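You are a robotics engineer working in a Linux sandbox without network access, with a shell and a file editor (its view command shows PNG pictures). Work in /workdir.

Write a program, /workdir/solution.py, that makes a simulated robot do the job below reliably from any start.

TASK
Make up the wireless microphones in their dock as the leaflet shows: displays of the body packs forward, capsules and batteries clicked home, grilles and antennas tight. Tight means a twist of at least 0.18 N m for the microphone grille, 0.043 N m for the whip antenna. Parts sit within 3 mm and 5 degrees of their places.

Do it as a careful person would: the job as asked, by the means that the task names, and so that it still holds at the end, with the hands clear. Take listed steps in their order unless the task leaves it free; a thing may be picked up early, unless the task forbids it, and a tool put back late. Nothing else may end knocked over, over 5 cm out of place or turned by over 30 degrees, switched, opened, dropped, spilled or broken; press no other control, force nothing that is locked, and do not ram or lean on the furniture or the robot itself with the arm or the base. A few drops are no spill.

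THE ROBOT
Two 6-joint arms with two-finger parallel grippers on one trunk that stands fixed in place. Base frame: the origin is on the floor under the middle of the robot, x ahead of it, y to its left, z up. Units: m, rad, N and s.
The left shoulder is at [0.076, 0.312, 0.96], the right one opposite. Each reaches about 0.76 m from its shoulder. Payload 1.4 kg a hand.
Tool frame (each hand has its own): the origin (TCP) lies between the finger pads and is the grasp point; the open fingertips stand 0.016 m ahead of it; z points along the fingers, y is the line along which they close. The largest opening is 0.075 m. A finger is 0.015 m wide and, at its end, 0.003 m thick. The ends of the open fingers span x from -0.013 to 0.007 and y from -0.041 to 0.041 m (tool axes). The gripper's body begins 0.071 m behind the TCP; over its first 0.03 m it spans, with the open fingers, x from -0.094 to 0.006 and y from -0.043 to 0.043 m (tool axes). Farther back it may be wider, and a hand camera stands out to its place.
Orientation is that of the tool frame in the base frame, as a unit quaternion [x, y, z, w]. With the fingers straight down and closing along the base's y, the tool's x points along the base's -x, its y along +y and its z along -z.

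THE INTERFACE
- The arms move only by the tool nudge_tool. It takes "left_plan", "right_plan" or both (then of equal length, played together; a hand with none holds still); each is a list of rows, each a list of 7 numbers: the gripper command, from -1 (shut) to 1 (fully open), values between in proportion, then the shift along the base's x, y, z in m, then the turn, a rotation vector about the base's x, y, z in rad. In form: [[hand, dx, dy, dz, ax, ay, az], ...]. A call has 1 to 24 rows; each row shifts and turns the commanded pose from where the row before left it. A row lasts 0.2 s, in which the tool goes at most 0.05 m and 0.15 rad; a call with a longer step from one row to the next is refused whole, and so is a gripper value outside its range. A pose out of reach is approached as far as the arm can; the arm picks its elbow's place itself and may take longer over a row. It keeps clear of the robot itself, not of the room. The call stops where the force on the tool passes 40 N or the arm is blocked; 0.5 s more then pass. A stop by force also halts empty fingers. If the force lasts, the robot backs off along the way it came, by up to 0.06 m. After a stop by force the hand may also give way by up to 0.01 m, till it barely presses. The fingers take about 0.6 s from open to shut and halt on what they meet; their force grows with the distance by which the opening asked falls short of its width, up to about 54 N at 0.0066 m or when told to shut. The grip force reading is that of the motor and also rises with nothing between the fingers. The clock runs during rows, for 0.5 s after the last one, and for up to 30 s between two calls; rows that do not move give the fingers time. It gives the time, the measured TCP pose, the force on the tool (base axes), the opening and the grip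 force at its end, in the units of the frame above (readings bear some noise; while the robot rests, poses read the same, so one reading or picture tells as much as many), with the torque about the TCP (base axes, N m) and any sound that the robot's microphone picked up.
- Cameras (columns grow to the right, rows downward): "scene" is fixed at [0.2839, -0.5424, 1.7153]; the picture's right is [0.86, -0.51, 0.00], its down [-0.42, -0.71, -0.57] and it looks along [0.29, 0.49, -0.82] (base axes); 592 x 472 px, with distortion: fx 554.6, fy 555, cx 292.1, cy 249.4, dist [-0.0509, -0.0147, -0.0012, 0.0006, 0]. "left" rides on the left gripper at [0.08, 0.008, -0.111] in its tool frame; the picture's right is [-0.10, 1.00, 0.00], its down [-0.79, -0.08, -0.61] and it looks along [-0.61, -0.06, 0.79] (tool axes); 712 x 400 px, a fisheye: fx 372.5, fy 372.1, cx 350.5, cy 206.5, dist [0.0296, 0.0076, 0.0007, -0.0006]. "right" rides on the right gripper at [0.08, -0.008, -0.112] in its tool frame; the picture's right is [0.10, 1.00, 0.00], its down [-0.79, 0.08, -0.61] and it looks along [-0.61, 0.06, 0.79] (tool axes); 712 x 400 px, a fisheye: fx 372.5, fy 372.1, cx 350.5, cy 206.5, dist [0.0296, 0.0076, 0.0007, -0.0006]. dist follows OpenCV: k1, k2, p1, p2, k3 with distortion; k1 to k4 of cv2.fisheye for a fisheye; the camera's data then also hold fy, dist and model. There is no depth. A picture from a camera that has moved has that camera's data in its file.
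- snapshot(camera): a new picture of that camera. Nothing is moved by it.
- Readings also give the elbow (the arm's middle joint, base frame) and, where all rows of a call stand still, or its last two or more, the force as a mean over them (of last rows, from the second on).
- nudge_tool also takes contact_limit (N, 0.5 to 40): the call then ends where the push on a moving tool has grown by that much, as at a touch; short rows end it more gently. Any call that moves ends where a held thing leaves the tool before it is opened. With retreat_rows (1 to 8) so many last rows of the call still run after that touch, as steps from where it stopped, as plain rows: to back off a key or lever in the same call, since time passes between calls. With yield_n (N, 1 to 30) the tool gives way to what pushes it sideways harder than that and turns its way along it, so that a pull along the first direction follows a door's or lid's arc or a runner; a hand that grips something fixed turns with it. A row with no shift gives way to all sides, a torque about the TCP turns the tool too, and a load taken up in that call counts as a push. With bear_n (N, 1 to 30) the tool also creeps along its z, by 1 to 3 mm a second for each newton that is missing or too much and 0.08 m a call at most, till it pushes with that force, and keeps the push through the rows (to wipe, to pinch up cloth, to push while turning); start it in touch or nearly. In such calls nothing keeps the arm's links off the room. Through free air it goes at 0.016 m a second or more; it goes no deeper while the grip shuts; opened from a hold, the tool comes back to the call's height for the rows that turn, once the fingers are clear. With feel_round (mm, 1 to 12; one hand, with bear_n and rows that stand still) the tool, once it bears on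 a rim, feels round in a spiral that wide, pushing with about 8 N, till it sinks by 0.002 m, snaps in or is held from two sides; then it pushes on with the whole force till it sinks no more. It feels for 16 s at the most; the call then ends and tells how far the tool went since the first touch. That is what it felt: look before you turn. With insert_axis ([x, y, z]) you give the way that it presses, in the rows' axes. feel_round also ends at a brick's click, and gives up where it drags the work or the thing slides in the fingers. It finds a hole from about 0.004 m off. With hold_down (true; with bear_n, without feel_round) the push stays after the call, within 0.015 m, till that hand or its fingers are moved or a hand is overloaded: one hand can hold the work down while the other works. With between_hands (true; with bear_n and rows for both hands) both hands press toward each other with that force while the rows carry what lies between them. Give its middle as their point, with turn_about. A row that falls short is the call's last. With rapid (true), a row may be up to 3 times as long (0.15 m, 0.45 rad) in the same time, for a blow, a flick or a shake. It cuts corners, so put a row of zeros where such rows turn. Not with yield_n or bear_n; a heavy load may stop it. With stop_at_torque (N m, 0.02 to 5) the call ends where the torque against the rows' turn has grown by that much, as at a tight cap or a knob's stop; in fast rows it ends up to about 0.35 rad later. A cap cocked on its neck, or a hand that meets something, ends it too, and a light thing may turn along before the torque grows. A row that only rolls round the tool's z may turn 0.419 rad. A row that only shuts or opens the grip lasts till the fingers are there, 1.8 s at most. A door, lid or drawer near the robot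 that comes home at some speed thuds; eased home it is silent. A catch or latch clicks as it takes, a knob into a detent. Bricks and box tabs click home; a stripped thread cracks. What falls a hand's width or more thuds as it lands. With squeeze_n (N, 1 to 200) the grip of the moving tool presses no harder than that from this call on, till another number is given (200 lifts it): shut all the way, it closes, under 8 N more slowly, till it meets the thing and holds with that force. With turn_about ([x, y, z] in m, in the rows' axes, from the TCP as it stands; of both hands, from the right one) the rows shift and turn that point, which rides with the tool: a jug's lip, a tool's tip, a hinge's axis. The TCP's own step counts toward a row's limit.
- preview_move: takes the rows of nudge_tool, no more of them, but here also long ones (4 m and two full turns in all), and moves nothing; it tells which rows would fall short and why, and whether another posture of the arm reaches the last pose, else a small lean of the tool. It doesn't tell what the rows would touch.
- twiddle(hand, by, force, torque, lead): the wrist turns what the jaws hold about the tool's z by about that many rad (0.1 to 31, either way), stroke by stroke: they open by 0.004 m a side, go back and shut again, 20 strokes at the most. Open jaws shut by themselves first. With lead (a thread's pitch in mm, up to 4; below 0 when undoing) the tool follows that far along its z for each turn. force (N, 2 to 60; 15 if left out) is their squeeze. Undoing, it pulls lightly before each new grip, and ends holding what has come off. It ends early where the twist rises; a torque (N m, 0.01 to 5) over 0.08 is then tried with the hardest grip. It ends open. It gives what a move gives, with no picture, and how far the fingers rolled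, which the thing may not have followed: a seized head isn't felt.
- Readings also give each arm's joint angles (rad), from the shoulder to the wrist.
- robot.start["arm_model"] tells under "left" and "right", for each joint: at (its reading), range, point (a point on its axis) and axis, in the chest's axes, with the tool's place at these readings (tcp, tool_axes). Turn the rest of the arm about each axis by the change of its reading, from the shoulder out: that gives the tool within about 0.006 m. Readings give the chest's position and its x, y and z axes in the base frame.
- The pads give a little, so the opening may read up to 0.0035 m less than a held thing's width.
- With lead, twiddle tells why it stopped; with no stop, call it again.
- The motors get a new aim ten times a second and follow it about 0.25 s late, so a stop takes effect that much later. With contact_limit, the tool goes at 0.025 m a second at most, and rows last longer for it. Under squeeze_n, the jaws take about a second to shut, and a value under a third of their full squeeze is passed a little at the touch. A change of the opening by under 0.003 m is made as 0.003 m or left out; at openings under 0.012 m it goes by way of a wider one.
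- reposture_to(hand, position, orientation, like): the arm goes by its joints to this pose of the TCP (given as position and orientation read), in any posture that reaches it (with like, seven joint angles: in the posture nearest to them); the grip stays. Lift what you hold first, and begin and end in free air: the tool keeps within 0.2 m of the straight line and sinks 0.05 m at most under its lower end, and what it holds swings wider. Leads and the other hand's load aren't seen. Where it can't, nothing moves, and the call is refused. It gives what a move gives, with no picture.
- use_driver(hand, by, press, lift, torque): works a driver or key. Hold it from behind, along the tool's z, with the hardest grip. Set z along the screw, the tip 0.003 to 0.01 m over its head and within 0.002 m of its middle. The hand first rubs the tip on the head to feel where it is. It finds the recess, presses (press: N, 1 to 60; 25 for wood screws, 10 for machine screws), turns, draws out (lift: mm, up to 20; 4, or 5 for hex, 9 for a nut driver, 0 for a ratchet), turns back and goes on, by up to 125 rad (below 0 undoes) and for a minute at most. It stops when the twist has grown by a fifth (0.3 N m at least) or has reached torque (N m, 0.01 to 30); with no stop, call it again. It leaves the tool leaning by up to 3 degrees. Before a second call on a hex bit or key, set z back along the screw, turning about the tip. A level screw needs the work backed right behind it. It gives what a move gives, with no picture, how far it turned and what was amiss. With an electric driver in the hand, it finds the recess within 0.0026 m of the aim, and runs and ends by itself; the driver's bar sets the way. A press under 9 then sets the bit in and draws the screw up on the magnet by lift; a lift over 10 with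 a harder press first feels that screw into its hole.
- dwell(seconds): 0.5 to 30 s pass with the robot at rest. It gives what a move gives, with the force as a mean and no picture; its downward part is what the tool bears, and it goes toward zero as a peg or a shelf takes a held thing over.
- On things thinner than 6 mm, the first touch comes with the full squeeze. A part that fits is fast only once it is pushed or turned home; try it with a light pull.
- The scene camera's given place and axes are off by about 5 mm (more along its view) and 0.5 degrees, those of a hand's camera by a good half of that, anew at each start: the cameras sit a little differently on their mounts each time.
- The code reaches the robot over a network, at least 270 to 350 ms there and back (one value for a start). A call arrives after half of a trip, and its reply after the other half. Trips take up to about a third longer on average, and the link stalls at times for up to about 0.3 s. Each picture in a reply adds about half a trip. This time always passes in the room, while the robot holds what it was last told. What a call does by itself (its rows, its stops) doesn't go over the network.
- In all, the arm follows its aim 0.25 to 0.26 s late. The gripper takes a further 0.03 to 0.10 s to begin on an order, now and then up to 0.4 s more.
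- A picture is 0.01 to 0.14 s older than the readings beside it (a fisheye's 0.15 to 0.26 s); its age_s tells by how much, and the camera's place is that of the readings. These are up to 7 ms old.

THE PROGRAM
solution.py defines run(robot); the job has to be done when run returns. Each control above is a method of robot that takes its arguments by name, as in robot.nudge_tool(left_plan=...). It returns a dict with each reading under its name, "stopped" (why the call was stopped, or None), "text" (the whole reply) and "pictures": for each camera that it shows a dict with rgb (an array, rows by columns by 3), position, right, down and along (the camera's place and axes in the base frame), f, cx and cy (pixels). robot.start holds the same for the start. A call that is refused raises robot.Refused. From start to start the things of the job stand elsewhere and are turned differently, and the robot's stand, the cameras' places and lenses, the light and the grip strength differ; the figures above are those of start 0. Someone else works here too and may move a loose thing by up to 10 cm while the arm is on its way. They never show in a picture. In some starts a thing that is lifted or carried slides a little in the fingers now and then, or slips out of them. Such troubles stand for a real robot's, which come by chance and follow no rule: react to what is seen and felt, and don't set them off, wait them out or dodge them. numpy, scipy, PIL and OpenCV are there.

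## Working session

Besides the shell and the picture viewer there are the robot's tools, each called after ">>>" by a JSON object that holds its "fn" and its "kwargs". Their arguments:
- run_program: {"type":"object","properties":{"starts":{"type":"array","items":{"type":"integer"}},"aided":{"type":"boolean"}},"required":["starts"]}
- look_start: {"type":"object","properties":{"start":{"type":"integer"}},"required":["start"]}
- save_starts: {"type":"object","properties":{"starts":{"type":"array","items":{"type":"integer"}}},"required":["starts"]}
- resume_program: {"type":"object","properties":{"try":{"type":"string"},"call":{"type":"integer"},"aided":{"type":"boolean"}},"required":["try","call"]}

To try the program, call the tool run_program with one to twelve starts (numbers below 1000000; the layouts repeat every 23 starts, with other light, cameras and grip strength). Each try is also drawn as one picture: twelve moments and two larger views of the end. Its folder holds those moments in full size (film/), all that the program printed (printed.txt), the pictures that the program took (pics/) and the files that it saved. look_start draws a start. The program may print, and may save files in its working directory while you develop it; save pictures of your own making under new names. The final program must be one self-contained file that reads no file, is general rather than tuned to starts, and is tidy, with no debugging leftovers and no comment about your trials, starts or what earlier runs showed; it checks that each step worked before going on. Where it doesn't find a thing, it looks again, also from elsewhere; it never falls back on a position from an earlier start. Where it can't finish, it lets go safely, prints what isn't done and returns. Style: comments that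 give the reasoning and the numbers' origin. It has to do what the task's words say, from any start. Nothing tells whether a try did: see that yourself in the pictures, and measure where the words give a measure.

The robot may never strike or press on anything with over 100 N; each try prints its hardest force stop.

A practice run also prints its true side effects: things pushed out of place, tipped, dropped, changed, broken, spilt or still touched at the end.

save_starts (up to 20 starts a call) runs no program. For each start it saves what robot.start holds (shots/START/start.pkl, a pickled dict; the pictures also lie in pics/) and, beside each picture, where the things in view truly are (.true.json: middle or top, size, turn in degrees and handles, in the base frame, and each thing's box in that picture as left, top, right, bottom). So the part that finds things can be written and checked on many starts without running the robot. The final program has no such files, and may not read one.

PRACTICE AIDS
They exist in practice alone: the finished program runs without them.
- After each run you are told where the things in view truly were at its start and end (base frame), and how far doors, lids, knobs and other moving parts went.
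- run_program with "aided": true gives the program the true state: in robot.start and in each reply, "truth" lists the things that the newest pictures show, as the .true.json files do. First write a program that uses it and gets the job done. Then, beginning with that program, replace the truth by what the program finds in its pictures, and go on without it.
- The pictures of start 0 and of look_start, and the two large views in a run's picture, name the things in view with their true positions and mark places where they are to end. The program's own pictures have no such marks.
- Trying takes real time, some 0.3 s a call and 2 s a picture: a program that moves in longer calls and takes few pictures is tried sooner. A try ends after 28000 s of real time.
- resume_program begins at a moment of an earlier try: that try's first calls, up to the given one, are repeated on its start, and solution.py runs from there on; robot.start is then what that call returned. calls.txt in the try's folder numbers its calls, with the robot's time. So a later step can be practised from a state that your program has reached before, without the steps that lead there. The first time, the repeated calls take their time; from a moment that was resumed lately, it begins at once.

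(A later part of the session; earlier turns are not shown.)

```bash
cd /workdir && cat src/c_vision.py | sed -n 1,331p
```

```text
# ----------------------------------------------------------------------------
# Cameras
# ----------------------------------------------------------------------------
def camera_pose(picture):
    u, _, vt = np.linalg.svd(np.column_stack([picture['right'], picture['down'], picture['along']]))
    return pose(u @ vt, picture['position'])


class View:
    """A picture with its lens and the pose from which it was taken."""

    def __init__(self, picture, T):
        self.T, self.rgb = T, picture['rgb']
        self.focal = np.array([picture['f'], picture['fy']])
        self.middle = np.array([picture['cx'], picture['cy']])
        self.dist, self.fisheye = np.asarray(picture['dist'], float), picture['model'] == 'fisheye'
        self.size = np.array(self.rgb.shape[1::-1])

    @cached_property
    def smooth(self):
        return cv2.GaussianBlur(self.rgb.astype(np.float32), (0, 0), 0.7)

    @property
    def eye(self):
        return self.T[:3, 3]

    def stretch(self, angle):
        k, a2 = self.dist, np.minimum(angle ** 2, 2.5)
        return 1 + a2 * (k[0] + a2 * (k[1] + a2 * (k[2] + a2 * k[3])))

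    def project(self, points):
        c = (np.asarray(points, float) - self.eye) @ self.T[:3, :3]
        if self.fisheye:
            r = np.hypot(c[..., 0], c[..., 1]) + 1e-12
            angle = np.arctan2(r, c[..., 2])
            return c[..., :2] * (angle * self.stretch(angle) / r)[..., None] * self.focal + self.middle
        k1, k2, p1, p2, k3 = self.dist
        a, b = np.moveaxis(c[..., :2] / np.maximum(c[..., 2:], 1e-3), -1, 0)
        r2 = np.minimum(a * a + b * b, 1.0)
        k = 1 + r2 * (k1 + r2 * (k2 + r2 * k3))
        return np.stack([a * k + 2 * p1 * a * b + p2 * (r2 + 2 * a * a),
                         b * k + p1 * (r2 + 2 * b * b) + 2 * p2 * a * b], -1) * self.focal + self.middle

    def rates(self, points):
        """How each point's pixel moves for a twist (shift at the base's origin, turn) of what it lies on."""
        step = self.project(points + 1e-5 * np.eye(3)[:, None]) - self.project(points)
        slope = step.transpose(1, 2, 0) / 1e-5
        return np.concatenate([slope, np.cross(points[:, None], slope)], -1)

    def grain(self, point):
        """The size of a pixel at that point."""
        return np.linalg.norm(point - self.eye, axis=-1) / self.focal[0]

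    def rays(self, pixels):
        xy = (np.asarray(pixels, float).reshape(-1, 2) - self.middle) / self.focal
        if self.fisheye:
            bent = angle = np.linalg.norm(xy, axis=1) + 1e-12
            for _ in range(5):
                angle = bent / self.stretch(angle)
            c = np.c_[xy * (np.sin(angle) / bent)[:, None], np.cos(angle)]
        else:
            xy = cv2.undistortPoints(xy[:, None], np.eye(3), self.dist)[:, 0] if len(xy) else xy
            c = unit(np.c_[xy, np.ones(len(xy))])
        return c @ self.T[:3, :3].T

    def on_level(self, rays, z):
        return self.eye + rays * ((z - self.eye[2]) / np.minimum(rays[:, 2], -1e-3))[:, None]

    def shows(self, pixels, border=4):
        within = (pixels > border) & (pixels < self.size - 1 - border)
        return within[..., 0] & within[..., 1]

    def colours(self, pixels):
        """Colours at a 2-d array of pixel positions."""
        return cv2.remap(self.smooth, pixels.astype(np.float32), None, cv2.INTER_LINEAR,
                         borderMode=cv2.BORDER_REPLICATE)


def render(eye, rays, bodies):
    """Depth, colour and owner along these rays for a list of (shape, pose). An unknown colour is nan."""
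    depth, owner = np.full(len(rays), np.inf), np.full(len(rays), -1)
    on_table = rays[:, 2] < TABLE_Z - eye[2]
    colour = np.where(on_table[:, None], TABLE_COLOUR, np.nan)
    for index, (shape, T) in enumerate(bodies):
        R = T[:3, :3]
        to_centre = R @ shape.centre + T[:3, 3] - eye
        along = rays @ to_centre
        near = np.nonzero((to_centre @ to_centre - along ** 2 < shape.radius ** 2) & (along > -shape.radius))[0]
        if not len(near):
            continue
        local_eye, local_rays = (eye - T[:3, 3]) @ R, rays[near] @ R
        for solid in shape.solids:
            met, reach, face = solid.hits(local_eye, local_rays)
            front = reach < depth[near[met]]
            met = near[met[front]]
            depth[met], owner[met] = reach[front], index
            # The light comes from above, so upright faces are darker than level ones.
            colour[met] = solid.colour * (0.66 + 0.34 * solid.normals[face[front]] @ R[2])[:, None]
    return depth, colour, owner


class Edges:
    """Points on the visible edges of some of the bodies, with the change of colour expected across each."""

    def __init__(self, view, bodies, wanted, spacing):
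        ends, owner, trust = [np.zeros((0, 2, 3))], [], []
        for index in wanted:
            shape, T = bodies[index]
            eye = (view.eye - T[:3, 3]) @ T[:3, :3]
            for solid in shape.solids:
                if solid.trust:
                    ends.append(place(T, solid.outline(eye)))
                    owner += [index] * len(ends[-1])
                    trust += [solid.trust] * len(ends[-1])
        ends, owner, trust = np.vstack(ends), np.array(owner, int), np.array(trust)
        length = np.linalg.norm(np.diff(view.project(ends), axis=1)[:, 0], axis=1) / spacing
        count = np.clip(np.floor(length + np.arange(len(length)) * 0.618 % 1), 0, 80).astype(int)
        edge = np.repeat(np.arange(len(count)), count)
        part = (np.arange(len(edge)) - np.repeat(np.cumsum(count) - count, count) + 0.5) / count[edge]
        points = ends[edge, 0] + (ends[edge, 1] - ends[edge, 0]) * part[:, None]
        inside = view.shows(view.project(points))
        points, edge = points[inside], edge[inside]
        pixels, owner = view.project(points), owner[edge]
        along = unit(view.project(points + 1e-4 * unit(ends[edge, 1] - ends[edge, 0])) - pixels)
        normals = np.c_[-along[:, 1], along[:, 0]]
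        beside = pixels + np.array([1.2, -1.2, 3, -3])[:, None, None] * normals
        depth, colour, seen = (a.reshape(4, len(points), *a.shape[1:]) for a in render(view.eye, view.rays(beside), bodies))
        own = np.linalg.norm(points - view.eye, axis=1)
        hidden = ((depth < own - 2 * MM) & (seen != owner)).any(0) | (depth[:2].max(0) < own - 3 * MM)
        change = colour[0] - colour[1]
        unknown = np.isnan(change[:, 0])
        change = np.nan_to_num(change)
        contrast = np.linalg.norm(change, axis=1)
        # An edge within a body that has another close by is easily mistaken for that one.
        crowded = (seen[:2] == owner).all(0) & ~(np.linalg.norm(colour[2:] - colour[:2], axis=2) < 20).all(0)
        keep = ~hidden & ~crowded & ((contrast > 22) | unknown) & (seen[:2] == owner).any(0)
        self.weight = (trust[edge] * np.where(unknown, 0.4, np.minimum(contrast / 70, 1)))[keep]
        self.owner, self.normals = owner[keep], normals[keep]
        # Less likely, either side lies in shade, which about halves its brightness.
        shaded = np.nan_to_num([colour[0] / 2 - colour[1], colour[0] - colour[1] / 2])
        self.changes = np.array([unit(change), *0.85 * unit(shaded)])[:, keep]
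        self.local = points[keep]
        for index in np.unique(self.owner):
            self.local[self.owner == index] = place(inverse(bodies[index][1]), self.local[self.owner == index])

    def points(self, bodies):
        T = np.array([T for _, T in bodies])[self.owner]
        return np.einsum('nij,nj->ni', T[:, :3, :3], self.local) + T[:, :3, 3]

    def search(self, view, pixels, reach):
        """The three best steps of the expected colour across each edge: offsets in pixels, and strengths up to 1."""
        at = np.arange(-np.ceil(reach.max()) - 1.5, np.ceil(reach.max()) + 1.6, 0.5)
        profile = view.colours(pixels[:, None] + at[:, None] * self.normals[:, None])
        slope = profile[:, 2:] - profile[:, :-2]
        size = np.linalg.norm(slope, axis=2)
        agreeing = np.maximum(np.einsum('nsk,cnk->cns', slope, self.changes).max(0), 0) ** 2 / (size + 1e-6)
        score = np.where(self.changes[0].any(1)[:, None], agreeing, size)
        a, b, c = score[:, :-2], score[:, 1:-1], score[:, 2:]
        peak = (b > a) & (b >= c) & (b > 4) & (np.abs(at[2:-2]) <= reach[:, None])
        offset = at[2:-2] + peak * 0.25 * (a - c) / np.minimum(a - 2 * b + c, -1e-6)
        best = np.argsort(-b * peak, axis=1)[:, :3]
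        return np.take_along_axis(offset, best, 1), np.minimum(np.take_along_axis(b * peak, best, 1) / 25, 1)


# ----------------------------------------------------------------------------
# The estimate: one Kalman filter over a tree of frames. Its states are the
# errors of both arms and cameras and the pose of each thing in its parent, so
# a picture of a part in the hand and of its seat sharpens their difference.
# ----------------------------------------------------------------------------
def adjoint(R, origin):
    """Twist (shift at the base's origin, turn) for a shift and turn in axes R about a point."""
    A = np.zeros((6, 6))
    A[:3, :3] = A[3:, 3:] = R
    A[:3, 3:] = np.cross(origin, R.T).T
    return A


class Estimate:
    def __init__(self):
        self.x, self.cov = np.zeros(0), np.zeros((0, 0))

    def add(self, spread, mean=0.0):
        slot = slice(len(self.x), len(self.x) + len(spread))
        self.x, self.cov = np.pad(self.x, (0, len(spread))), np.pad(self.cov, (0, len(spread)))
        self.reset(slot, spread, mean)
        return slot

    def reset(self, slot, spread, mean=0.0):
        self.cov[slot], self.cov[:, slot], self.x[slot] = 0, 0, mean
        self.loosen(slot, spread)

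    def loosen(self, slot, spread):
        self.cov[slot, slot] += np.diag(np.square(spread)) if np.ndim(spread) == 1 else spread @ spread.T

    def fade(self, slot, keep, spread):
        """Let a passing error die away and a new one of that spread take its place."""
        self.x[slot] *= keep
        self.cov.T[:, slot] *= keep
        self.cov[:, slot] *= keep
        self.loosen(slot, np.asarray(spread) * np.sqrt(1 - keep ** 2))

    def observe(self, H, value, noise, credible=np.inf):
        """Values that are off by more than `credible` spreads count the less, the farther off they are."""
        miss, doubt = value - H @ self.x, H @ self.cov @ H.T + np.diag(np.square(noise))
        gain = np.linalg.solve(doubt, H @ self.cov).T / max(miss @ np.linalg.solve(doubt, miss) / credible ** 2, 1)
        if credible < 99: CHI.append(miss @ np.linalg.solve(doubt, miss))  # DEV
        self.x = self.x + gain @ miss
        self.cov = self.cov - gain @ H @ self.cov


def spread_of(shift_mm, turn_deg):
    return np.r_[np.broadcast_to(shift_mm, 3) * MM, np.broadcast_to(turn_deg, 3) * DEG]


class Frame:
    """A pose in a parent frame (None: the room). Its error is counted in the parent's axes."""

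    def __init__(self, estimate, parent, local, spread, shape=None):
        self.estimate, self.shape = estimate, shape
        self.slot = estimate.add(spread)
        self.put(parent, local, spread)

    def put(self, parent, local, spread, pivot=None):
        self.parent, self.origin = parent, local
        self.estimate.reset(self.slot, np.zeros(6))
        self.loosen(spread, pivot)

    def hang_on(self, parent, spread):
        """Change the parent and stay in place."""
        self.put(parent, inverse(parent.T) @ self.T if parent else self.T, spread)

    def loosen(self, spread, pivot=None):
        """Add doubt. Its turns go about `pivot` (in the parent's frame), else about the shape's middle."""
        if pivot is None:
            pivot = place(self.local, self.shape.centre if self.shape else np.zeros(3))
        self.estimate.loosen(self.slot, adjoint(np.eye(3), pivot - self.local[:3, 3]) * spread)

    @property
    def local(self):
        return moved(self.origin, self.estimate.x[self.slot])

    @property
    def T(self):
        return self.parent.T @ self.local if self.parent else self.local

    def rates(self):
        """The frame's twist for each state of the estimate."""
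        above = self.parent.T if self.parent else np.eye(4)
        A = self.parent.rates() if self.parent else np.zeros((6, len(self.estimate.x)))
        A[:, self.slot] = adjoint(above[:3, :3], (above @ self.local)[:3, 3])
        return A


def fit_edges(view, camera, frames, screens):
    """Move the estimate till the frames' edges lie on the picture's.

    `screens` are further (shape, pose) that only hide things. Gives the new covariance and, for each
    frame, the length of edge in view and the share of it that was found.
    """
    estimate, count = camera.estimate, len(frames)
    start, cov, own = estimate.x.copy(), estimate.cov, np.zeros((count, 6))

    def posed():
        view.T = camera.T
        return [(f.shape, moved(f.T, own[i])) for i, f in enumerate(frames)] + screens

    bodies = posed()
    seeing = camera.rates()
    A = np.vstack([f.rates() - seeing for f in frames])
    about = np.array([adjoint(np.eye(3), T[:3, 3]) for _, T in bodies[:count]])
    prior = A @ cov @ A.T
    blocks = [slice(6 * i, 6 * i + 6) for i in range(count)]
    for i, b in enumerate(blocks):
        # Shading and shapes are never modelled exactly, so a picture may have a whole body some 0.4 pixels off.
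        middle = place(bodies[i][1], frames[i].shape.centre)
        slack = adjoint(np.eye(3), middle) * spread_of(0.15, 0.25) * max(view.grain(middle) / (0.4 * MM), 1)
        prior[b, b] += slack @ slack.T
    twist, reach, edges, travel = np.zeros(6 * count), None, None, np.inf
    for final in (False,) * 6 + (True,):
        if travel > 1.5:
            edges, travel = Edges(view, bodies, range(count), 3.0), 0.0
        if not len(edges.owner):
            estimate.x = start
            return cov, np.zeros(count), np.zeros(count)
        points = edges.points(bodies)
        J, pixels = np.einsum('nd,ndk->nk', edges.normals, view.rates(points)), view.project(points)
        mine = [edges.owner == i for i in range(count)]
        if reach is None:
            doubt = [np.sqrt(np.max(np.sum(J[m] @ prior[b, b] * J[m], 1), initial=0)) for m, b in zip(mine, blocks)]
            reach = np.clip(3 * np.array(doubt), 3.0, 36.0)
        offset, strength = edges.search(view, pixels, reach[edges.owner])
        offset += np.sum(J * twist.reshape(-1, 6)[edges.owner], 1)[:, None]
        before = twist
        # Each edge is drawn softly to its candidates; the softness shrinks as the pose settles.
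        for softness in np.geomspace(0.6, 0.2, 6):
            scale = np.maximum(softness * reach, 0.6)[edges.owner, None]
            miss = offset - np.sum(J * twist.reshape(-1, 6)[edges.owner], 1)[:, None]
            share = strength * np.exp(-0.5 * (miss / scale) ** 2)
            share *= edges.weight[:, None] / (share.sum(1, keepdims=True) + 0.1) / (2 * scale) ** 2
            H, pull = np.zeros_like(prior), np.zeros(len(twist))
            for m, b in zip(mine, blocks):
                H[b, b], pull[b] = J[m].T @ (J[m] * share[m].sum(1)[:, None]), J[m].T @ (share * offset)[m].sum(1)
            gain = np.linalg.inv(np.eye(len(twist)) + H @ prior)
            twist = prior @ gain @ pull
        estimate.x = start + cov @ A.T @ gain @ pull
        own = np.linalg.solve(about, (twist - A @ (estimate.x - start)).reshape(-1, 6, 1))[..., 0]
        bodies = posed()
        step = np.abs(np.sum(J * (twist - before).reshape(-1, 6)[edges.owner], 1)).max()
        travel += step
        if final or (reach.max() <= 3.0 and step < 0.5):
            break
        reach = np.maximum(reach * 0.55, 3.0)
    # From close by it shows that the large things' edges are rounded off by a millimetre.
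    rounding = np.array([f.shape.solids[0].creases * MM for f in frames])[edges.owner] / view.grain(points)
    found = ((np.abs(miss) < np.maximum(rounding, 1.2)[:, None]) & (strength > 0.2)).any(1)
    length = np.array([edges.weight[m].sum() for m in mine])
    agreed = np.array([edges.weight[m & found].sum() for m in mine]) / np.maximum(length, 1e-9)
    agreed = np.interp(agreed, [0.06, 1], [0, 1])  # so much is found anywhere
    lever = A @ cov
    cov = cov - lever.T @ gain @ H @ lever
    return (cov + cov.T) / 2, length, agreed


def fit_alone(view, shape, T, play, screens):
    """Fit one shape's edges from a pose on, changing nothing else. Gives its pose, edge length and share found."""
    estimate = Estimate()
    frame = Frame(estimate, None, T, play, shape)
    _, length, agreed = fit_edges(view, Frame(estimate, None, view.T, np.zeros(6)), [frame], screens)
    return frame.T, length[0], agreed[0]
```

```bash
cd /workdir && cat src/e_world.py && cat dev/offline.py dev/drops.py && grep -n "^def \|^class " src/a_geometry.py
```

```text
# ----------------------------------------------------------------------------
# How much room a posture leaves, and ways between postures
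# ----------------------------------------------------------------------------
FAR = 0.03  # more room than this is not told apart


def nearest(points, thick, bodies):
    """For each set of a stack of points, with their thicknesses, the least distance to some (shape, pose)."""
    distance = np.full(points.shape[:2], FAR)
    for shape, at in bodies:
        middle, half = place(at, shape.centre), np.abs(at[:3, :3]) @ shape.size / 2
        near = np.abs(points[..., 2] - middle[2]) < half[2] + thick + FAR
        for axis in (0, 1):
            near &= np.abs(points[..., axis] - middle[axis]) < half[axis] + thick + FAR
        if near.any():
            apart = shape.distance(place(inverse(at), points[near])) - thick[np.nonzero(near)[1]]
            distance[near] = np.minimum(distance[near], apart)
    return distance.min(1)


class World(Sight):
    @contextmanager
    def supposing(self, poses):
        """Reckon for a while as if these things had other poses or, for None, were away. Nothing done to things meanwhile lasts."""
        things, states = self.things, [dict(vars(thing)) for thing in self.things]
        self.things = [thing for thing in things if poses.get(thing, True) is not None]
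        for thing in set(self.things) & set(poses):
            thing.move_to(poses[thing])
        try:
            yield
        finally:
            self.things = things
            for thing, state in zip(things, states):
                vars(thing).update(state)

    def skin(self, arm, frames, opening, loaded=False):
        """Points of an arm at each posture of a stack, and their thicknesses. With `loaded`, of what it holds too."""
        opening = np.broadcast_to(opening, len(frames[0]))[:, None, None] / 2 * np.array([0, 1, 0])
        held = [place(inverse(arm.T) @ t.T, t.shape.skin) for t in self.things if loaded and t.rides_on(arm)]
        hand = np.concatenate([FINGER_SKINS[0] - opening, FINGER_SKINS[1] + opening,
                               np.vstack([PALM_SKIN] + held) + 0 * opening], 1)
        centres, radii = arm.balls(frames)
        # Far from the TCP the skin's points lie wider apart and the pose is less sure.
        thick = np.clip(0.06 * np.linalg.norm(hand[0], axis=1) - 0.001, 0, 0.005)
        return np.concatenate([place(frames[-1], hand), centres], 1), np.r_[thick, radii]

    def self_room(self, arm, q, opening, partner, true_skin=None):
        """The least distance between an arm and the rest of the robot; `partner` is the other's posture and opening.

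        The robot also keeps clear of itself by its own readings; previews show it to want about 5 mm.
        """
        rooms = []
        for as_read, known in ((False, true_skin), (True, None)):
            points, thick = known or self.skin(arm, arm.frames(q, as_read), opening)
            thick, theirs = thick + as_read * (0.005 + arm.reserve), arm.partner.frames(partner[0], as_read)
            centres, radii = arm.partner.balls(theirs)
            sparse = np.r_[:len(thick) - len(radii):4, -len(radii):0]
            apart = (cdist(centres, points[:, sparse].reshape(-1, 3)) - radii[:, None]).min(0).reshape(len(q), -1)
            rooms += [(apart - thick[sparse]).min(1), nearest(points, thick, arm.partner.bodies(theirs[-1], partner[1])),
                      nearest(points[:, :-4], thick[:-4], [(TRUNK, np.eye(4))])]  # the upper arm stands on it
        return np.min(rooms, 0)

    def room(self, arm, q, opening, loaded=False, instead=None, low=False, partner=None):
        """The least distance between arm and surroundings at each posture of a stack.

        `instead` maps things to the poses that they will have by then, or to None. With `low`, nearness
        to the table counts less: fingertips that brush it do no harm.
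        """
        instead, partner = instead or {}, partner or (arm.partner.q, arm.partner.width)
        points, thick = self.skin(arm, arm.frames(q), opening, loaded)
        poses = [(t.shape, instead.get(t, t.T)) for t in self.things if not t.rides_on(arm)]
        height = (points[..., 2] - TABLE_Z - thick).min(1)
        return np.min([(height - 0.7 * MM) * 3 if low else height, self.self_room(arm, q, opening, partner, (points, thick)),
                       nearest(points, thick, [body for body in poses if body[1] is not None])], 0)

    def ways_out(self, arm, q):
        """Straight moves of the tool from a posture that don't take it nearer to anything, the roomiest first."""
        T, ways = arm.tool(q), []
        here = self.room(arm, q[None], arm.width, loaded=True)[0]
        back, inward = -T[:3, 2], unit((BASE[arm.side] - T[:3, 3]) * [1, 1, 0])
        for direction in (UP, back, inward, back + UP, inward + UP, np.cross(UP, inward), np.cross(inward, UP)):
            for length in (0.05, 0.1):
                path = arm.line(shift(length * unit(direction)) @ T, T)
                if joint_room(path).min() > 0.02:
                    room = self.room(arm, path, arm.width, loaded=True)
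                    if room.min() > min(here - 0.002, 0.01):
                        ways.append((room[-1] + room.min() - 0.03 * length, list(path)))
        return [path for _, path in sorted(ways, key=lambda way: -way[0])]

    def link(self, arm, ends, margin, attempts):
        """Waypoints from one posture to another that keep a margin from everything, or None."""
        at_ends = self.room(arm, ends, arm.width, loaded=True)

        def clear(a, b):
            path = a + np.linspace(0, 1, int(np.abs(b - a).max() / 0.025) + 2)[:, None] * (b - a)
            # Near its ends a path can't be asked for more room than they have.
            away = np.abs(path[:, None] - ends).max(2)
            wanted = np.minimum(margin, (at_ends - 0.002 + 0.08 * away).min(1))
            return all(np.all(self.room(arm, path[k::4], arm.width, loaded=True) >= wanted[k::4])
                       for k in (2, 0, 1, 3) if len(path) > k)

        def raised(q, lift, scatter):
            """Shoulder back and wrist up: the hand rises and comes nearer."""
            q = q + lift * np.array([0, -1.0, 0.35, 0, 0, 0]) + scatter * self.rng.normal(size=6)
            return np.clip(q, JOINT_LOW + 0.15, JOINT_HIGH - 0.15)

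        if clear(*ends):
            return [ends[1]]
        for attempt in range(attempts):
            lift, scatter = (0.12 * (attempt + 1), 0) if attempt < 6 else (self.rng.uniform(0.05, 0.9), 0.008 * attempt)
            for vias in ([raised(ends.mean(0), lift, scatter)], [raised(q, lift, scatter) for q in ends]):
                stops = [ends[0], *vias, ends[1]]
                if all(clear(a, b) for a, b in zip(stops, stops[1:])):
                    return stops[1:]
        return None

    def route(self, arm, goal):
        """Waypoints in joint space from where the arm is to a goal, or None. Tight ends are left in a straight line."""
        start = arm.goal
        direct = self.link(arm, np.array([start, goal]), 0.025, 6)
        if direct:
            return direct
        outs, ins = ([[q] + path for path in self.ways_out(arm, q)[:2] + [[]]] for q in (start, goal))
        for margin, attempts in ((0.025, 6), (0.02, 30), (0.008, 30)):
            for out, back in product(outs, ins):
                middle = self.link(arm, np.array([out[-1], back[-1]]), margin, attempts)
                if middle:
                    return out[1:] + middle + back[-2::-1]
        return None

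    def distances(self):
        """How far each cell of the table is from each thing."""
        return {t: t.shape.distance(place(inverse(t.T), CELLS + 0.008 * UP)) for t in self.things}

    def blind_spot(self):
        """The middle of the widest patch of table that the present search has not accounted for, or None."""
        unknown = ~self.searched & (reach_to(CELLS) < 0.75) & inside(CELLS[self.bare][:, :2], CELLS[..., :2], 0.01)
        unknown &= np.min(list(self.distances().values()), 0) > 0.015
        width = cv2.distanceTransform(unknown.astype(np.uint8), cv2.DIST_L2, 5)
        spot = CELLS.reshape(-1, 3)[np.argmax(np.minimum(width, 3) - reach_to(CELLS))]
        self.searched |= np.linalg.norm(CELLS - spot, axis=-1) < 0.06
        return spot if unknown.any() else None

    def places(self, thing):
        """Poses in which a thing could be put down: the roomiest spot in each tile of the table, turned all ways."""
        shape, apart = thing.shape, self.distances()
        table = (self.bare | (apart.pop(thing) < 0.015)).astype(np.uint8)
        free = np.min([(cv2.distanceTransform(table, cv2.DIST_L2, 5) - 1) * CELL, *apart.values()], 0)
        worth = np.where((reach_to(CELLS) < 0.62) & (CELLS[..., 0] > 0.24) & (np.abs(CELLS[..., 1]) < 0.6), free, 0)
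        # A fallen part may have to be turned round as it lies before a hand can stand it up.
        as_fallen = [rest for rest in FALLS.get(shape, []) if shape not in ROUND and rest[2, :3] @ thing.T[2, :3] > 0.7]
        tipping = TIPPING.get(shape, []) * int(thing.T[2, 2] < (0.9 if shape is GRILLE else -0.3))
        rests, poses = RESTS.get(shape, [UPRIGHT]) + as_fallen + tipping, []
        for _ in range(24):
            spot = CELLS.reshape(-1, 3)[np.argmax(np.minimum(worth, shape.radius + 0.03) - 0.01 * np.abs(CELLS[..., 1]))]
            worth[np.linalg.norm(CELLS - spot, axis=-1) < 0.1] = 0
            for rest in rests:
                headings = np.arange(0, 1 if shape in ROUND and rest is UPRIGHT else 360, 20) * DEG
                turned = resting(shape, rest, spot, headings)
                column, row = np.rint((place(turned, shape.skin) - CELLS[0, 0]) / CELL).astype(int).T[:2]
                poses += list(turned[free[row, column].min(0) > 0.012])
        return poses

    def viewpoints(self, arm, points, cost, busy=()):
        """Postures from which the arm's camera sees all the points, the cheapest first.

        `cost` rates (azimuth of the camera from the points, its elevation, its distance); `busy` lists
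        postures that the other arm is going to take meanwhile.
        """
        azimuth, elevation, distance, aside, roll = (a.ravel() for a in np.meshgrid(
            np.arange(0, 360, 15) * DEG, np.array([5, 20, 35, 50, 65, 80]) * DEG, (0.13, 0.16, 0.2, 0.25, 0.31, 0.4),
            np.array([-25, 0, 25]) * DEG, np.array([-80, -40, 0, 40, 80]) * DEG))
        # The fingers fill the picture's lower half, so the points are put 14 degrees above its middle.
        cameras = (shift(np.mean(points, 0)) @ leaning(azimuth + np.pi, np.pi / 2 - elevation) @ shift(0, 0, -distance)
                   @ rot_z(np.pi / 2 + roll) @ rot_y(aside) @ rot_x(-14 * DEG))
        q = arm.joints(cameras @ inverse(arm.camera.local))
        total = cost(azimuth, elevation, distance) + strain(q) + 0.5 * np.abs(aside)
        order = np.argsort(total)[:min(np.isfinite(total).sum(), 600)]
        centres, radii = arm.partner.balls()
        others = arm.partner.bodies() + [(t.shape, t.T) for t in self.things]
        batches = [order[k:k + 30] for k in range(0, len(order), 30)]
        # First those from which a strip on either side of the points shows as well.
        for strip, batch in product((0.015, 0), batches):
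            for theirs in (arm.partner.q, *busy):
                batch = batch[self.room(arm, q[batch], arm.width, partner=(theirs, WIDEST)) > 0.02] if len(batch) else batch
            for k in batch:
                view, across = View(arm.lens, cameras[k]), strip * unit(np.cross(UP, points[0] - cameras[k, :3, 3]))
                spots = np.vstack([points - across, points, points + across])
                pixels, away = view.project(spots), np.linalg.norm(spots - view.eye, axis=1)
                depth = render(view.eye, unit(spots - view.eye), others + arm.bodies(cameras[k] @ inverse(arm.camera.local)))[0]
                sight = view.eye + np.linspace(0, 1, 30)[:, None, None] * (points - view.eye)
                if (view.shows(pixels, 25).all() and (depth > away - 0.035).all()
                        and (np.linalg.norm(sight[:, :, None] - centres, axis=-1) > radii).all()):
                    yield q[k]
# offline world from a saved start
import sys,pickle,json,glob,os
sys.path[:0]=['dev']
def load(*extra):
    G={}
    src=''.join(open(f).read() for f in sorted(glob.glob('/workdir/'+os.environ.get('SRC','src')+'/[a-y]_*.py'))+['/workdir/dev/dbg.py',*extra])
    open('/tmp/all.py','w').write(src); exec(compile(src,'/tmp/all.py','exec'),G); G['World'].look=G['_look']; return G
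def read_log(d):
    f=open(d+'/log.pkl','rb'); out=[]
    while True:
        try: out.append(pickle.load(f))
        except (EOFError,pickle.UnpicklingError): return out[0],out[1:]
class Tape:
    """Plays a run's replies back, whatever is asked."""
    class Refused(Exception): pass
    def __init__(s,run,at=0):
        s.d=sorted(glob.glob(f'/workdir/runs/{run}*'))[-1]; s.start,log=read_log(s.d); s.log=[e for e in log if e[0]>at]
    def __getattr__(s,name):
        def call(**kw):
            if not s.log: raise SystemExit('tape ended')
            n,nm,k,r,look=s.log.pop(0)
            if nm!=name: raise SystemExit('tape diverged at %d'%n)
            return dict(r,pictures={k['camera']:pickle.load(open(f'{s.d}/ov/{look:03d}.pkl','rb'))['picture']} if nm=='snapshot' else {})
        return call
class Fake:
    class Refused(Exception): pass
    def __init__(s,n):
        s.start=pickle.load(open(f'/workdir/shots/{n}/start.pkl','rb'))
        s.truth=[t for c in ('scene','left','right') for t in json.load(open(f'/workdir/shots/{n}/pics/000_{c}.true.json'))['things']]
def run(robot):
    job = Job(Spy(robot)); CAP[0] = 1500
    rng = np.random.default_rng(int(robot.start['left_position'][0] * 1e4)); plain = Hands.travel; met = set()
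    def travel(h, arm, q):
        if arm.load and arm.load not in met:
            met.add(arm.load)
            if arm.load.shape in (GRILLE, ANTENNA) and (route := h.world.route(arm, q)):
                path = np.vstack([np.linspace(a, b, int(abs(b - a).max() / .03) + 2)[1:] for a, b in zip([arm.goal] + route, route)])
                high = np.nonzero(arm.tool(path)[:, 2, 3] > arm.T[2, 3] + rng.uniform(.02, .08))[0]
                k = min(list(high[:1]) + [int(len(path) * rng.uniform(.15, .55))])
                arm.follow(path[:k + 1]); arm.open_to(min(arm.width + .012, WIDEST)); arm.shut(30)
                print('INJECTED drop of', arm.load.name, tr(h.world, arm.load))
                job.loose = lambda seat, t=arm.load: [x for x in Job.loose(job, seat) if x is t or x.shape is not t.shape]
                raise Trouble('(injected)')
        return plain(h, arm, q)
    Hands.travel = travel
    Job.screw = lambda job, seat: None
    global checkpoint; checkpoint = lambda *a: None
    for i in (0, 1, 7, 9, 11):
        job.attend_to(job.seats[i])
    job.clear_hands(put_down=True)
    builtins.print('t=%.0f calls=%d looks=%d done=%s' % (job.world.robot.t, job.world.robot.n, LOOKS[0], [s.name for s in job.seats if s.done]))
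20:def shift(*xyz):
27:def turn(axis, angle):
37:def rot_x(angle):
41:def rot_y(angle):
45:def rot_z(angle):
49:def pose(R, p):
55:def inverse(T):
60:def place(T, points):
65:def unit(v):
70:def small_move(d):
75:def gap(A, B):
80:def moved(T, d):
85:def inside(outline, xy, margin=0.0):
91:def in_batches(function, size, *arrays):
96:def angle_between(a, b):
113:def joints_for(side, T):
131:def arm_frames(side, q):
141:def tool_at(side, q):
145:def jacobian(side, q):
153:def joint_room(q):
158:def leaning(heading, tilt):
```

```bash
cd /workdir; sed -n 1,100p src/a_geometry.py; cat dev/t79.py dev/t80.py; ls /tmp/*.pkl; du -sh runs/* | tail -40; cat dev/dbg.py
```

```text
from collections import namedtuple
from contextlib import contextmanager
from functools import cache, cached_property, partial
from itertools import islice, product

import cv2
import numpy as np
from scipy.spatial import ConvexHull
from scipy.spatial.distance import cdist
from scipy.spatial.transform import Rotation

# ----------------------------------------------------------------------------
# Poses: 4 x 4 matrices, or stacks of them
# ----------------------------------------------------------------------------
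MM = 0.001
DEG = np.pi / 180
UP = np.array([0.0, 0.0, 1.0])


def shift(*xyz):
    p = np.asarray(xyz[0], float) if len(xyz) == 1 else np.stack(np.broadcast_arrays(*xyz), -1)
    T = np.zeros(p.shape[:-1] + (4, 4)) + np.eye(4)
    T[..., :3, 3] = p
    return T


def turn(axis, angle):
    angle = np.asarray(angle, float)
    i, j = (axis + 1) % 3, (axis + 2) % 3
    T = np.zeros(angle.shape + (4, 4)) + np.eye(4)
    T[..., i, i] = T[..., j, j] = np.cos(angle)
    T[..., j, i] = np.sin(angle)
    T[..., i, j] = -np.sin(angle)
    return T


def rot_x(angle):
    return turn(0, angle)


def rot_y(angle):
    return turn(1, angle)


def rot_z(angle):
    return turn(2, angle)


def pose(R, p):
    T = shift(p)
    T[..., :3, :3] = R
    return T


def inverse(T):
    R = np.swapaxes(T[..., :3, :3], -1, -2)
    return pose(R, -(R @ T[..., :3, 3:])[..., 0])


def place(T, points):
    return np.asarray(points, float) @ np.swapaxes(T[..., :3, :3], -1, -2) + (
        T[..., None, :3, 3] if T.ndim > 2 else T[:3, 3])


def unit(v):
    v = np.asarray(v, float)
    return v / (np.linalg.norm(v, axis=-1, keepdims=True) + 1e-12)


def small_move(d):
    """The pose of a shift d[:3] and a rotation vector d[3:]."""
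    return pose(Rotation.from_rotvec(d[3:]).as_matrix(), d[:3])


def gap(A, B):
    """Shift and rotation vector, in base axes, that lead from pose B to pose A."""
    return np.r_[A[:3, 3] - B[:3, 3], Rotation.from_matrix(A[:3, :3] @ B[:3, :3].T).as_rotvec()]


def moved(T, d):
    """T after a shift and a turn about its own origin, both in base axes."""
    return pose(Rotation.from_rotvec(d[3:]).as_matrix() @ T[:3, :3], T[:3, 3] + d[:3])


def inside(outline, xy, margin=0.0):
    """Whether points lie that far within the convex hull of an outline's points."""
    sides = ConvexHull(outline).equations
    return np.all([xy @ side[:2] + side[2] < -margin for side in sides], 0)


def in_batches(function, size, *arrays):
    """Apply a function to a few rows of the arrays at a time, which takes far less memory."""
    return np.concatenate([function(*(a[k:k + size] for a in arrays)) for k in range(0, len(arrays[0]), size)] or [[]])


def angle_between(a, b):
    return np.arccos(np.clip(np.sum(unit(a) * unit(b), -1), -1, 1))


# ----------------------------------------------------------------------------
# crops of fallen antennas
from offline import *
G=load(); globals().update(G)
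import builtins; print=builtins.print
out=[]
for n in range(173,183):
    d=f'/workdir/runs/058_start{n}'; got={}
    for f in sorted(glob.glob(d+'/ov/*.pkl'))[140:]:
        o=pickle.load(open(f,'rb'))
        for t in o['truth'] or []:
            if 'antenna' in t['name'] and t['centre'][2]<.80 and t['tilt']>20:
                c=np.array(t['centre']); got.setdefault(tuple(t['centre'])+(t['tilt'],t['yaw']),[]).append((np.linalg.norm(o['T'][:3,3]-c),f,t))
    for k,L in got.items():
        if len(L)<4: continue
        print(n,k,len(L),L[0][1][-7:-4],L[-1][1][-7:-4],L[0][2]['foot_top_z']); ok=[]
        for dist,f,t in L:
            if dist>.5: continue
            o=pickle.load(open(f,'rb')); v=View(o['picture'],o['T']); c=np.array(t['centre'])
            if v.shows(v.project(c),40) and angle_between(v.eye-c,UP)<68*DEG: ok.append(dict(o,run=n,look=int(f[-7:-4]),t=t,dist=dist))
            if len(ok)>=10: break
        out.append(ok)
pickle.dump(out,open('/tmp/ant.pkl','wb')); ims=[]
for ok in out:
    for o in sorted(ok,key=lambda o:o['dist'])[:2]:
        v=View(o['picture'],o['T']); c=np.array(o['t']['centre']); u=v.project(c); r=int(.075/v.grain(c))
        im=cv2.resize(cv2.getRectSubPix(v.rgb,(2*r,2*r),tuple(map(float,u))),(220,220),interpolation=cv2.INTER_CUBIC)[::-1,::-1].copy()
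        cv2.putText(im,'%d:%d t%d z%.0f'%(o['run'],o['look'],o['t']['tilt'],c[2]*1e3),(2,14),0,.5,(255,0,0),1); ims.append(im)
ims+=[0*ims[0]]*(-len(ims)%8); cv2.imwrite('view/a.png',np.vstack([np.hstack(ims[i:i+8]) for i in range(0,len(ims),8)])[...,::-1])
from offline import *
G=load(); globals().update(G)
import builtins,types,time; print=builtins.print
SH={s.name:s for s in STOCK}; ims=[]; t0=time.time(); cnt=0
for ok in pickle.load(open('/tmp/ant.pkl','rb')):
  print('\n##',ok[0]['run'],ok[0]['t']['tilt'],ok[0]['t']['centre'],end=': ')
  for o in ok:
    v=View(o['picture'],o['T']); c=np.array(o['t']['centre']); cv=Canvas(v); fi=iter(FINGERS[::-1]+FINGERS); cnt+=1
    scr=[(next(fi) if n=='finger' else PALM if n=='palm' else SH[n],T) for n,T in o['bodies']]; scr=[(s,T) for s,T in scr if not(s is ANTENNA and T[2,2]<.5 and np.linalg.norm(place(T,s.centre)-c)<.035)]
    outline=c[:2]+.15*np.array([[1,1],[1,-1],[-1,1],[-1,-1]])
    for s,T in scr:
        if s.name in('finger','palm'): cv.blank(cv.covered(s,T)[0],8)
    for s,T in scr:
        if s.name not in('finger','palm'): cv.paint(s,T)
    if cv.depth[cv.under(v.project(c))[0]]==0: continue
    th=Thing(Estimate(),ANTENNA); th.fell=True; H=Thing(Estimate(),HOLDER); H.rest_on(None,next(T for s,T in scr if s is HOLDER),RESTING)
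    w=Sight.__new__(Sight); w.things=[H]; w.lost=[th]; w.rng=np.random.default_rng(0); w.screens=lambda *a:scr
    gs=w.guesses(cv,th,outline); offers=w.offers(cv,th,gs); r=None; why='g%do%d'%(len(gs),len(offers))
    while offers and r is None:
        best=[x for x in offers[:3] if x[0]>.7*offers[0][0]]; r=w.polish(cv,th,best); offers=offers[len(best):]
    s=why if r is None else '%.0f/%.0f e%.0f'%(np.arccos(r[0][2,2])/DEG,np.arctan2(r[0][1,2],r[0][0,2])/DEG,np.linalg.norm(place(r[0],ANTENNA.centre)-c)*1e3)
    print('[%.2f %s]'%(o['dist'],s),end=' ')
    u=v.project(c); rr=int(.07/v.grain(c)); im=cv2.resize(cv2.getRectSubPix(v.rgb,(2*rr+1,2*rr+1),tuple(map(float,u))),(180,180),interpolation=cv2.INTER_CUBIC)
    if r:
        e=Edges(v,[(ANTENNA,r[0])],[0],rr/20)
        for p in (v.project(e.points([(ANTENNA,r[0])]))-u)*180/(2*rr+1)+89.5: cv2.circle(im,(int(p[0]*8),int(p[1]*8)),6,(255,0,0),-1,8,3)
    im=im[::-1,::-1].copy(); cv2.putText(im,'%d:%d %s'%(o['run'],o['look'],s),(2,14),0,.42,(0,0,255),1); ims.append(im)
print((time.time()-t0)/cnt); ims+=[0*ims[0]]*(-len(ims)%10); cv2.imwrite('view/a.png',np.vstack([np.hstack(ims[i:i+10]) for i in range(0,len(ims),10)])[...,::-1])
/tmp/ant.pkl
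/tmp/cols.pkl
/tmp/feat0.pkl
/tmp/feat1.pkl
/tmp/gr.pkl
/tmp/gr3_0.pkl
/tmp/gr3_1.pkl
/tmp/handviews.pkl
/tmp/ims0.pkl
/tmp/ims1.pkl
/tmp/st_059_start173_36.pkl
/tmp/st_059_start176_68.pkl
/tmp/st_059_start181_26.pkl
96K	runs/058_start175
160K	runs/058_start176
100K	runs/058_start177
188K	runs/058_start178
88K	runs/058_start179
100K	runs/058_start180
124K	runs/058_start181
96K	runs/058_start182
64K	runs/059_start173
32K	runs/059_start174
32K	runs/059_start175
24K	runs/059_start176
36K	runs/059_start178
32K	runs/059_start180
60K	runs/059_start181
24K	runs/059_start182
88K	runs/060_start188
96K	runs/060_start196
88K	runs/060_start197
88K	runs/060_start198
100K	runs/060_start199
88K	runs/060_start200
88K	runs/060_start201
88K	runs/060_start202
88K	runs/060_start203
96K	runs/060_start204
84K	runs/060_start205
80K	runs/060_start206
56K	runs/061_start207
48K	runs/061_start208
107M	runs/061_start209
44K	runs/061_start210
52K	runs/061_start211
52K	runs/061_start212
52K	runs/061_start213
165M	runs/061_start214
60K	runs/061_start215
44K	runs/061_start216
44K	runs/061_start217
44K	runs/061_start218


# ---------------- development helpers (not in the final program) ----------------
import pickle, time, os
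np.set_printoptions(precision=1, suppress=True, linewidth=200)
TRUE_SHAPES = {'charging dock': DOCK, 'parts holder': HOLDER, 'microphone handle': HANDLE, 'red channel ring': RED_RING,
               'blue channel ring': BLUE_RING, 'microphone capsule': CAPSULE, 'microphone grille': GRILLE, 'whip antenna': ANTENNA,
               'slim battery': BATTERY, 'black body pack': BLACK_PACK, 'beige body pack': BEIGE_PACK, 'leaflet': LEAFLET}
def true_pose(t):
    shape = TRUE_SHAPES[t['name']]; yaw = t['yaw'] * DEG
    if shape is LEAFLET: return shift(*t['centre'][:2], TABLE_Z) @ rot_z(yaw) @ shift(0, -0.0965, 0)
    if t['tilt'] < 20:
        return shift(*t['centre'][:2], t['foot_top_z'][0]) @ rot_z(yaw) @ shift(-shape.centre[0], -shape.centre[1], 0)
    return resting(shape, RESTS[shape][0], t['centre'], yaw + {HANDLE: 90, CAPSULE: 0, BATTERY: -90, ANTENNA: 0}[shape] * DEG)
def things_from_truth(world, truth):
    for t in truth:
        shape = TRUE_SHAPES.get(t['name'])
        if shape and not any(x.shape is shape and np.linalg.norm(x.middle[:2] - t['centre'][:2]) < .02 + .1*(x.shape is LEAFLET) for x in world.things):
            x = next(x for x in world.lost if x.shape is shape); world.lost.remove(x); world.things.append(x); x.rest_on(None, true_pose(t), RESTING)
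def overlay(view, bodies, count, scale=2):
    im = cv2.resize(view.rgb, None, fx=scale, fy=scale, interpolation=cv2.INTER_CUBIC)
    e = Edges(view, bodies, range(count), 2.5)
    if len(e.owner):
        for u in (view.project(e.points(bodies)) + 0.5) * scale - 0.5:
            cv2.circle(im, (int(round(u[0] * 8)), int(round(u[1] * 8))), 5, (255, 255, 0), -1, cv2.LINE_8, 3)
    return im[::-1, ::-1] if view.fisheye else im
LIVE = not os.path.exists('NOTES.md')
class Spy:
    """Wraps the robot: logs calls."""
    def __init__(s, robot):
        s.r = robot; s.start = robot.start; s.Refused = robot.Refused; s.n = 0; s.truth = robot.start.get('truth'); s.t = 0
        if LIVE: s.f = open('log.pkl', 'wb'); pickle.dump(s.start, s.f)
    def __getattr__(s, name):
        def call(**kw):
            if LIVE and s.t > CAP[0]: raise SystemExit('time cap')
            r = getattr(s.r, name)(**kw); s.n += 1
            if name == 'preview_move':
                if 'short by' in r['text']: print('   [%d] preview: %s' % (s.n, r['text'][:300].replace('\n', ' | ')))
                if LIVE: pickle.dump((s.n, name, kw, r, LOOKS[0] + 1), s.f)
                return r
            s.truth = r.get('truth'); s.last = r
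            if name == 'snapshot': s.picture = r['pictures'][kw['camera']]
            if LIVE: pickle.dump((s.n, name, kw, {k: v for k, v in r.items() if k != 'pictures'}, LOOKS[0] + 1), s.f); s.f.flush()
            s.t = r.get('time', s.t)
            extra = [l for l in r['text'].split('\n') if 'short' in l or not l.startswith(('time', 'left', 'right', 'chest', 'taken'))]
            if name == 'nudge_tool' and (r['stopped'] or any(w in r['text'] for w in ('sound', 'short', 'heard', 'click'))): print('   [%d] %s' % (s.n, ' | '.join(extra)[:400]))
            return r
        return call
LOOKS, CAP = [0], [4600]
_look = World.look
def look_logged(self, arm=None):
    t0 = time.process_time(); before = {t: t.T for t in self.things}
    seen = _look(self, arm); LOOKS[0] += 1; k = LOOKS[0]; view = self.view; side = arm.side if arm else 'scene'
    a = arm or self.arms[0]
    bodies = [(t.shape, t.T) for t in self.things] + a.bodies()[::-1] + a.partner.bodies()
    os.makedirs('ov' if LIVE else '/tmp/ov', exist_ok=True)
    cv2.imwrite(('ov/%03d.jpg' if LIVE else '/tmp/ov/%03d.jpg') % k, overlay(view, bodies, len(self.things) + 2)[..., ::-1])
    if LIVE: pickle.dump(dict(picture=self.robot.picture, T=view.T, bodies=[(s.name, T) for s, T in bodies], truth=self.robot.truth, width=a.width, side=side), open('ov/%03d.pkl' % k, 'wb'))
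    bad = ['%s %.0f/%.2f' % (f.shape.name, n, a) for f, (n, a) in seen.items() if n > 8 and a < 0.6]
    news = ['-' + t.name for t in before if t not in self.things] + ['+' + t.name for t in self.things if t not in before] + ['~' + t.name for t in self.things if t in before and t.loose and not same_pose(t.shape, before[t], t.T, .008)]
    print('   look %d [%d] %s %.1fs' % (k, self.robot.n, side, time.process_time() - t0), 'poor:' + ', '.join(bad) if bad else '', ' '.join(news) if k > 2 else '')
    return seen
World.look = look_logged
def vs_truth(world, thing):
    c = [t for t in world.robot.truth or [] if TRUE_SHAPES.get(t['name']) is thing.shape]
    if not c: return 'no truth'
    t = min(c, key=lambda t: np.linalg.norm(t['centre'] - thing.middle))
    return 'true %s c=%s z=%s yaw %s tilt %s; est-true %s' % (thing.name, t['centre'], t['foot_top_z'], t['yaw'], t['tilt'], (thing.middle - t['centre']) * 1e3)
def _ids(robot):
    ids = {k: v for k, v in globals().items() if isinstance(v, (Shape, Grasps, Fit)) or (isinstance(v, type) and v.__module__ == Shape.__module__)}
    ids.update({'f0': FINGERS[0], 'f1': FINGERS[1], 'robot': robot}); ids.update({'fit%d' % i: f for i, f in enumerate(FITS.values())}); return ids
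def checkpoint(robot, obj):
    back = {id(v): k for k, v in _ids(robot).items()}
    class P(pickle.Pickler):
        def persistent_id(s, o): return back.get(id(o))
    obj.world.view = None; obj.looks = LOOKS[0]
    if LIVE:
        with open('ck%d.pkl' % robot.n, 'wb') as f: P(f).dump(obj)
    print('CHECKPOINT', robot.n)
def restore(robot, run, n):
    import glob; ids = _ids(robot)
    class U(pickle.Unpickler):
        def persistent_load(s, k): return ids[k]
    robot.n = n
    job = U(open(glob.glob('/workdir/runs/%s*/ck%d.pkl' % (run, n))[0], 'rb')).load(); LOOKS[0] = getattr(job, 'looks', 0)
    return job
def tr(world, *things):
    out = []
    for thing in things:
        c = [t for t in world.robot.truth or [] if TRUE_SHAPES.get(t['name']) is thing.shape]
        t = min(c, key=lambda t: np.linalg.norm(t['centre'] - thing.middle)) if c else None
        out.append('%s(%.0f %.0f %.0f y%.0f t%.0f)' % (thing.name[:6], *np.array(t['centre']) * 1e3, t['yaw'], t['tilt']) if t else '-')
    return ' '.join(out)
import builtins
_OUT = []
def print(*a, **k):
    if not _OUT: _OUT.append(open('dbg.txt', 'w', buffering=1) if LIVE else None)
    builtins.print(*a, file=_OUT[0])
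MISS = []; CHI = []
_learn = Lag.learn
def learn_logged(self, q, lean, lag, travelled):
    MISS.append(np.r_[travelled, jacobian(self.side, q)[:3] @ (self.at(q, lean) - lag) * 1e3]); return _learn(self, q, lean, lag, travelled)
Lag.learn = learn_logged
def lag_report(w):
    M = np.array(MISS); print('chi2 percentiles', np.percentile(CHI or [0], [50, 90, 97, 99, 99.8]))
    for lo, hi in ((0, .03), (.03, .3), (.3, 9)):
        m = M[(M[:, 0] >= lo) & (M[:, 0] < hi)]
        if len(m): print('moves %.2f-%.2f: n=%d rms' % (lo, hi, len(m)), np.sqrt((m[:, 1:] ** 2).mean(0)), 'max', np.abs(m[:, 1:]).max(0))
    for a in w.arms: print(a.side, a.lag.estimate.x[:24].reshape(4, 6) * 1e3)
def wrap(angle): return (angle + np.pi) % (2 * np.pi) - np.pi
```

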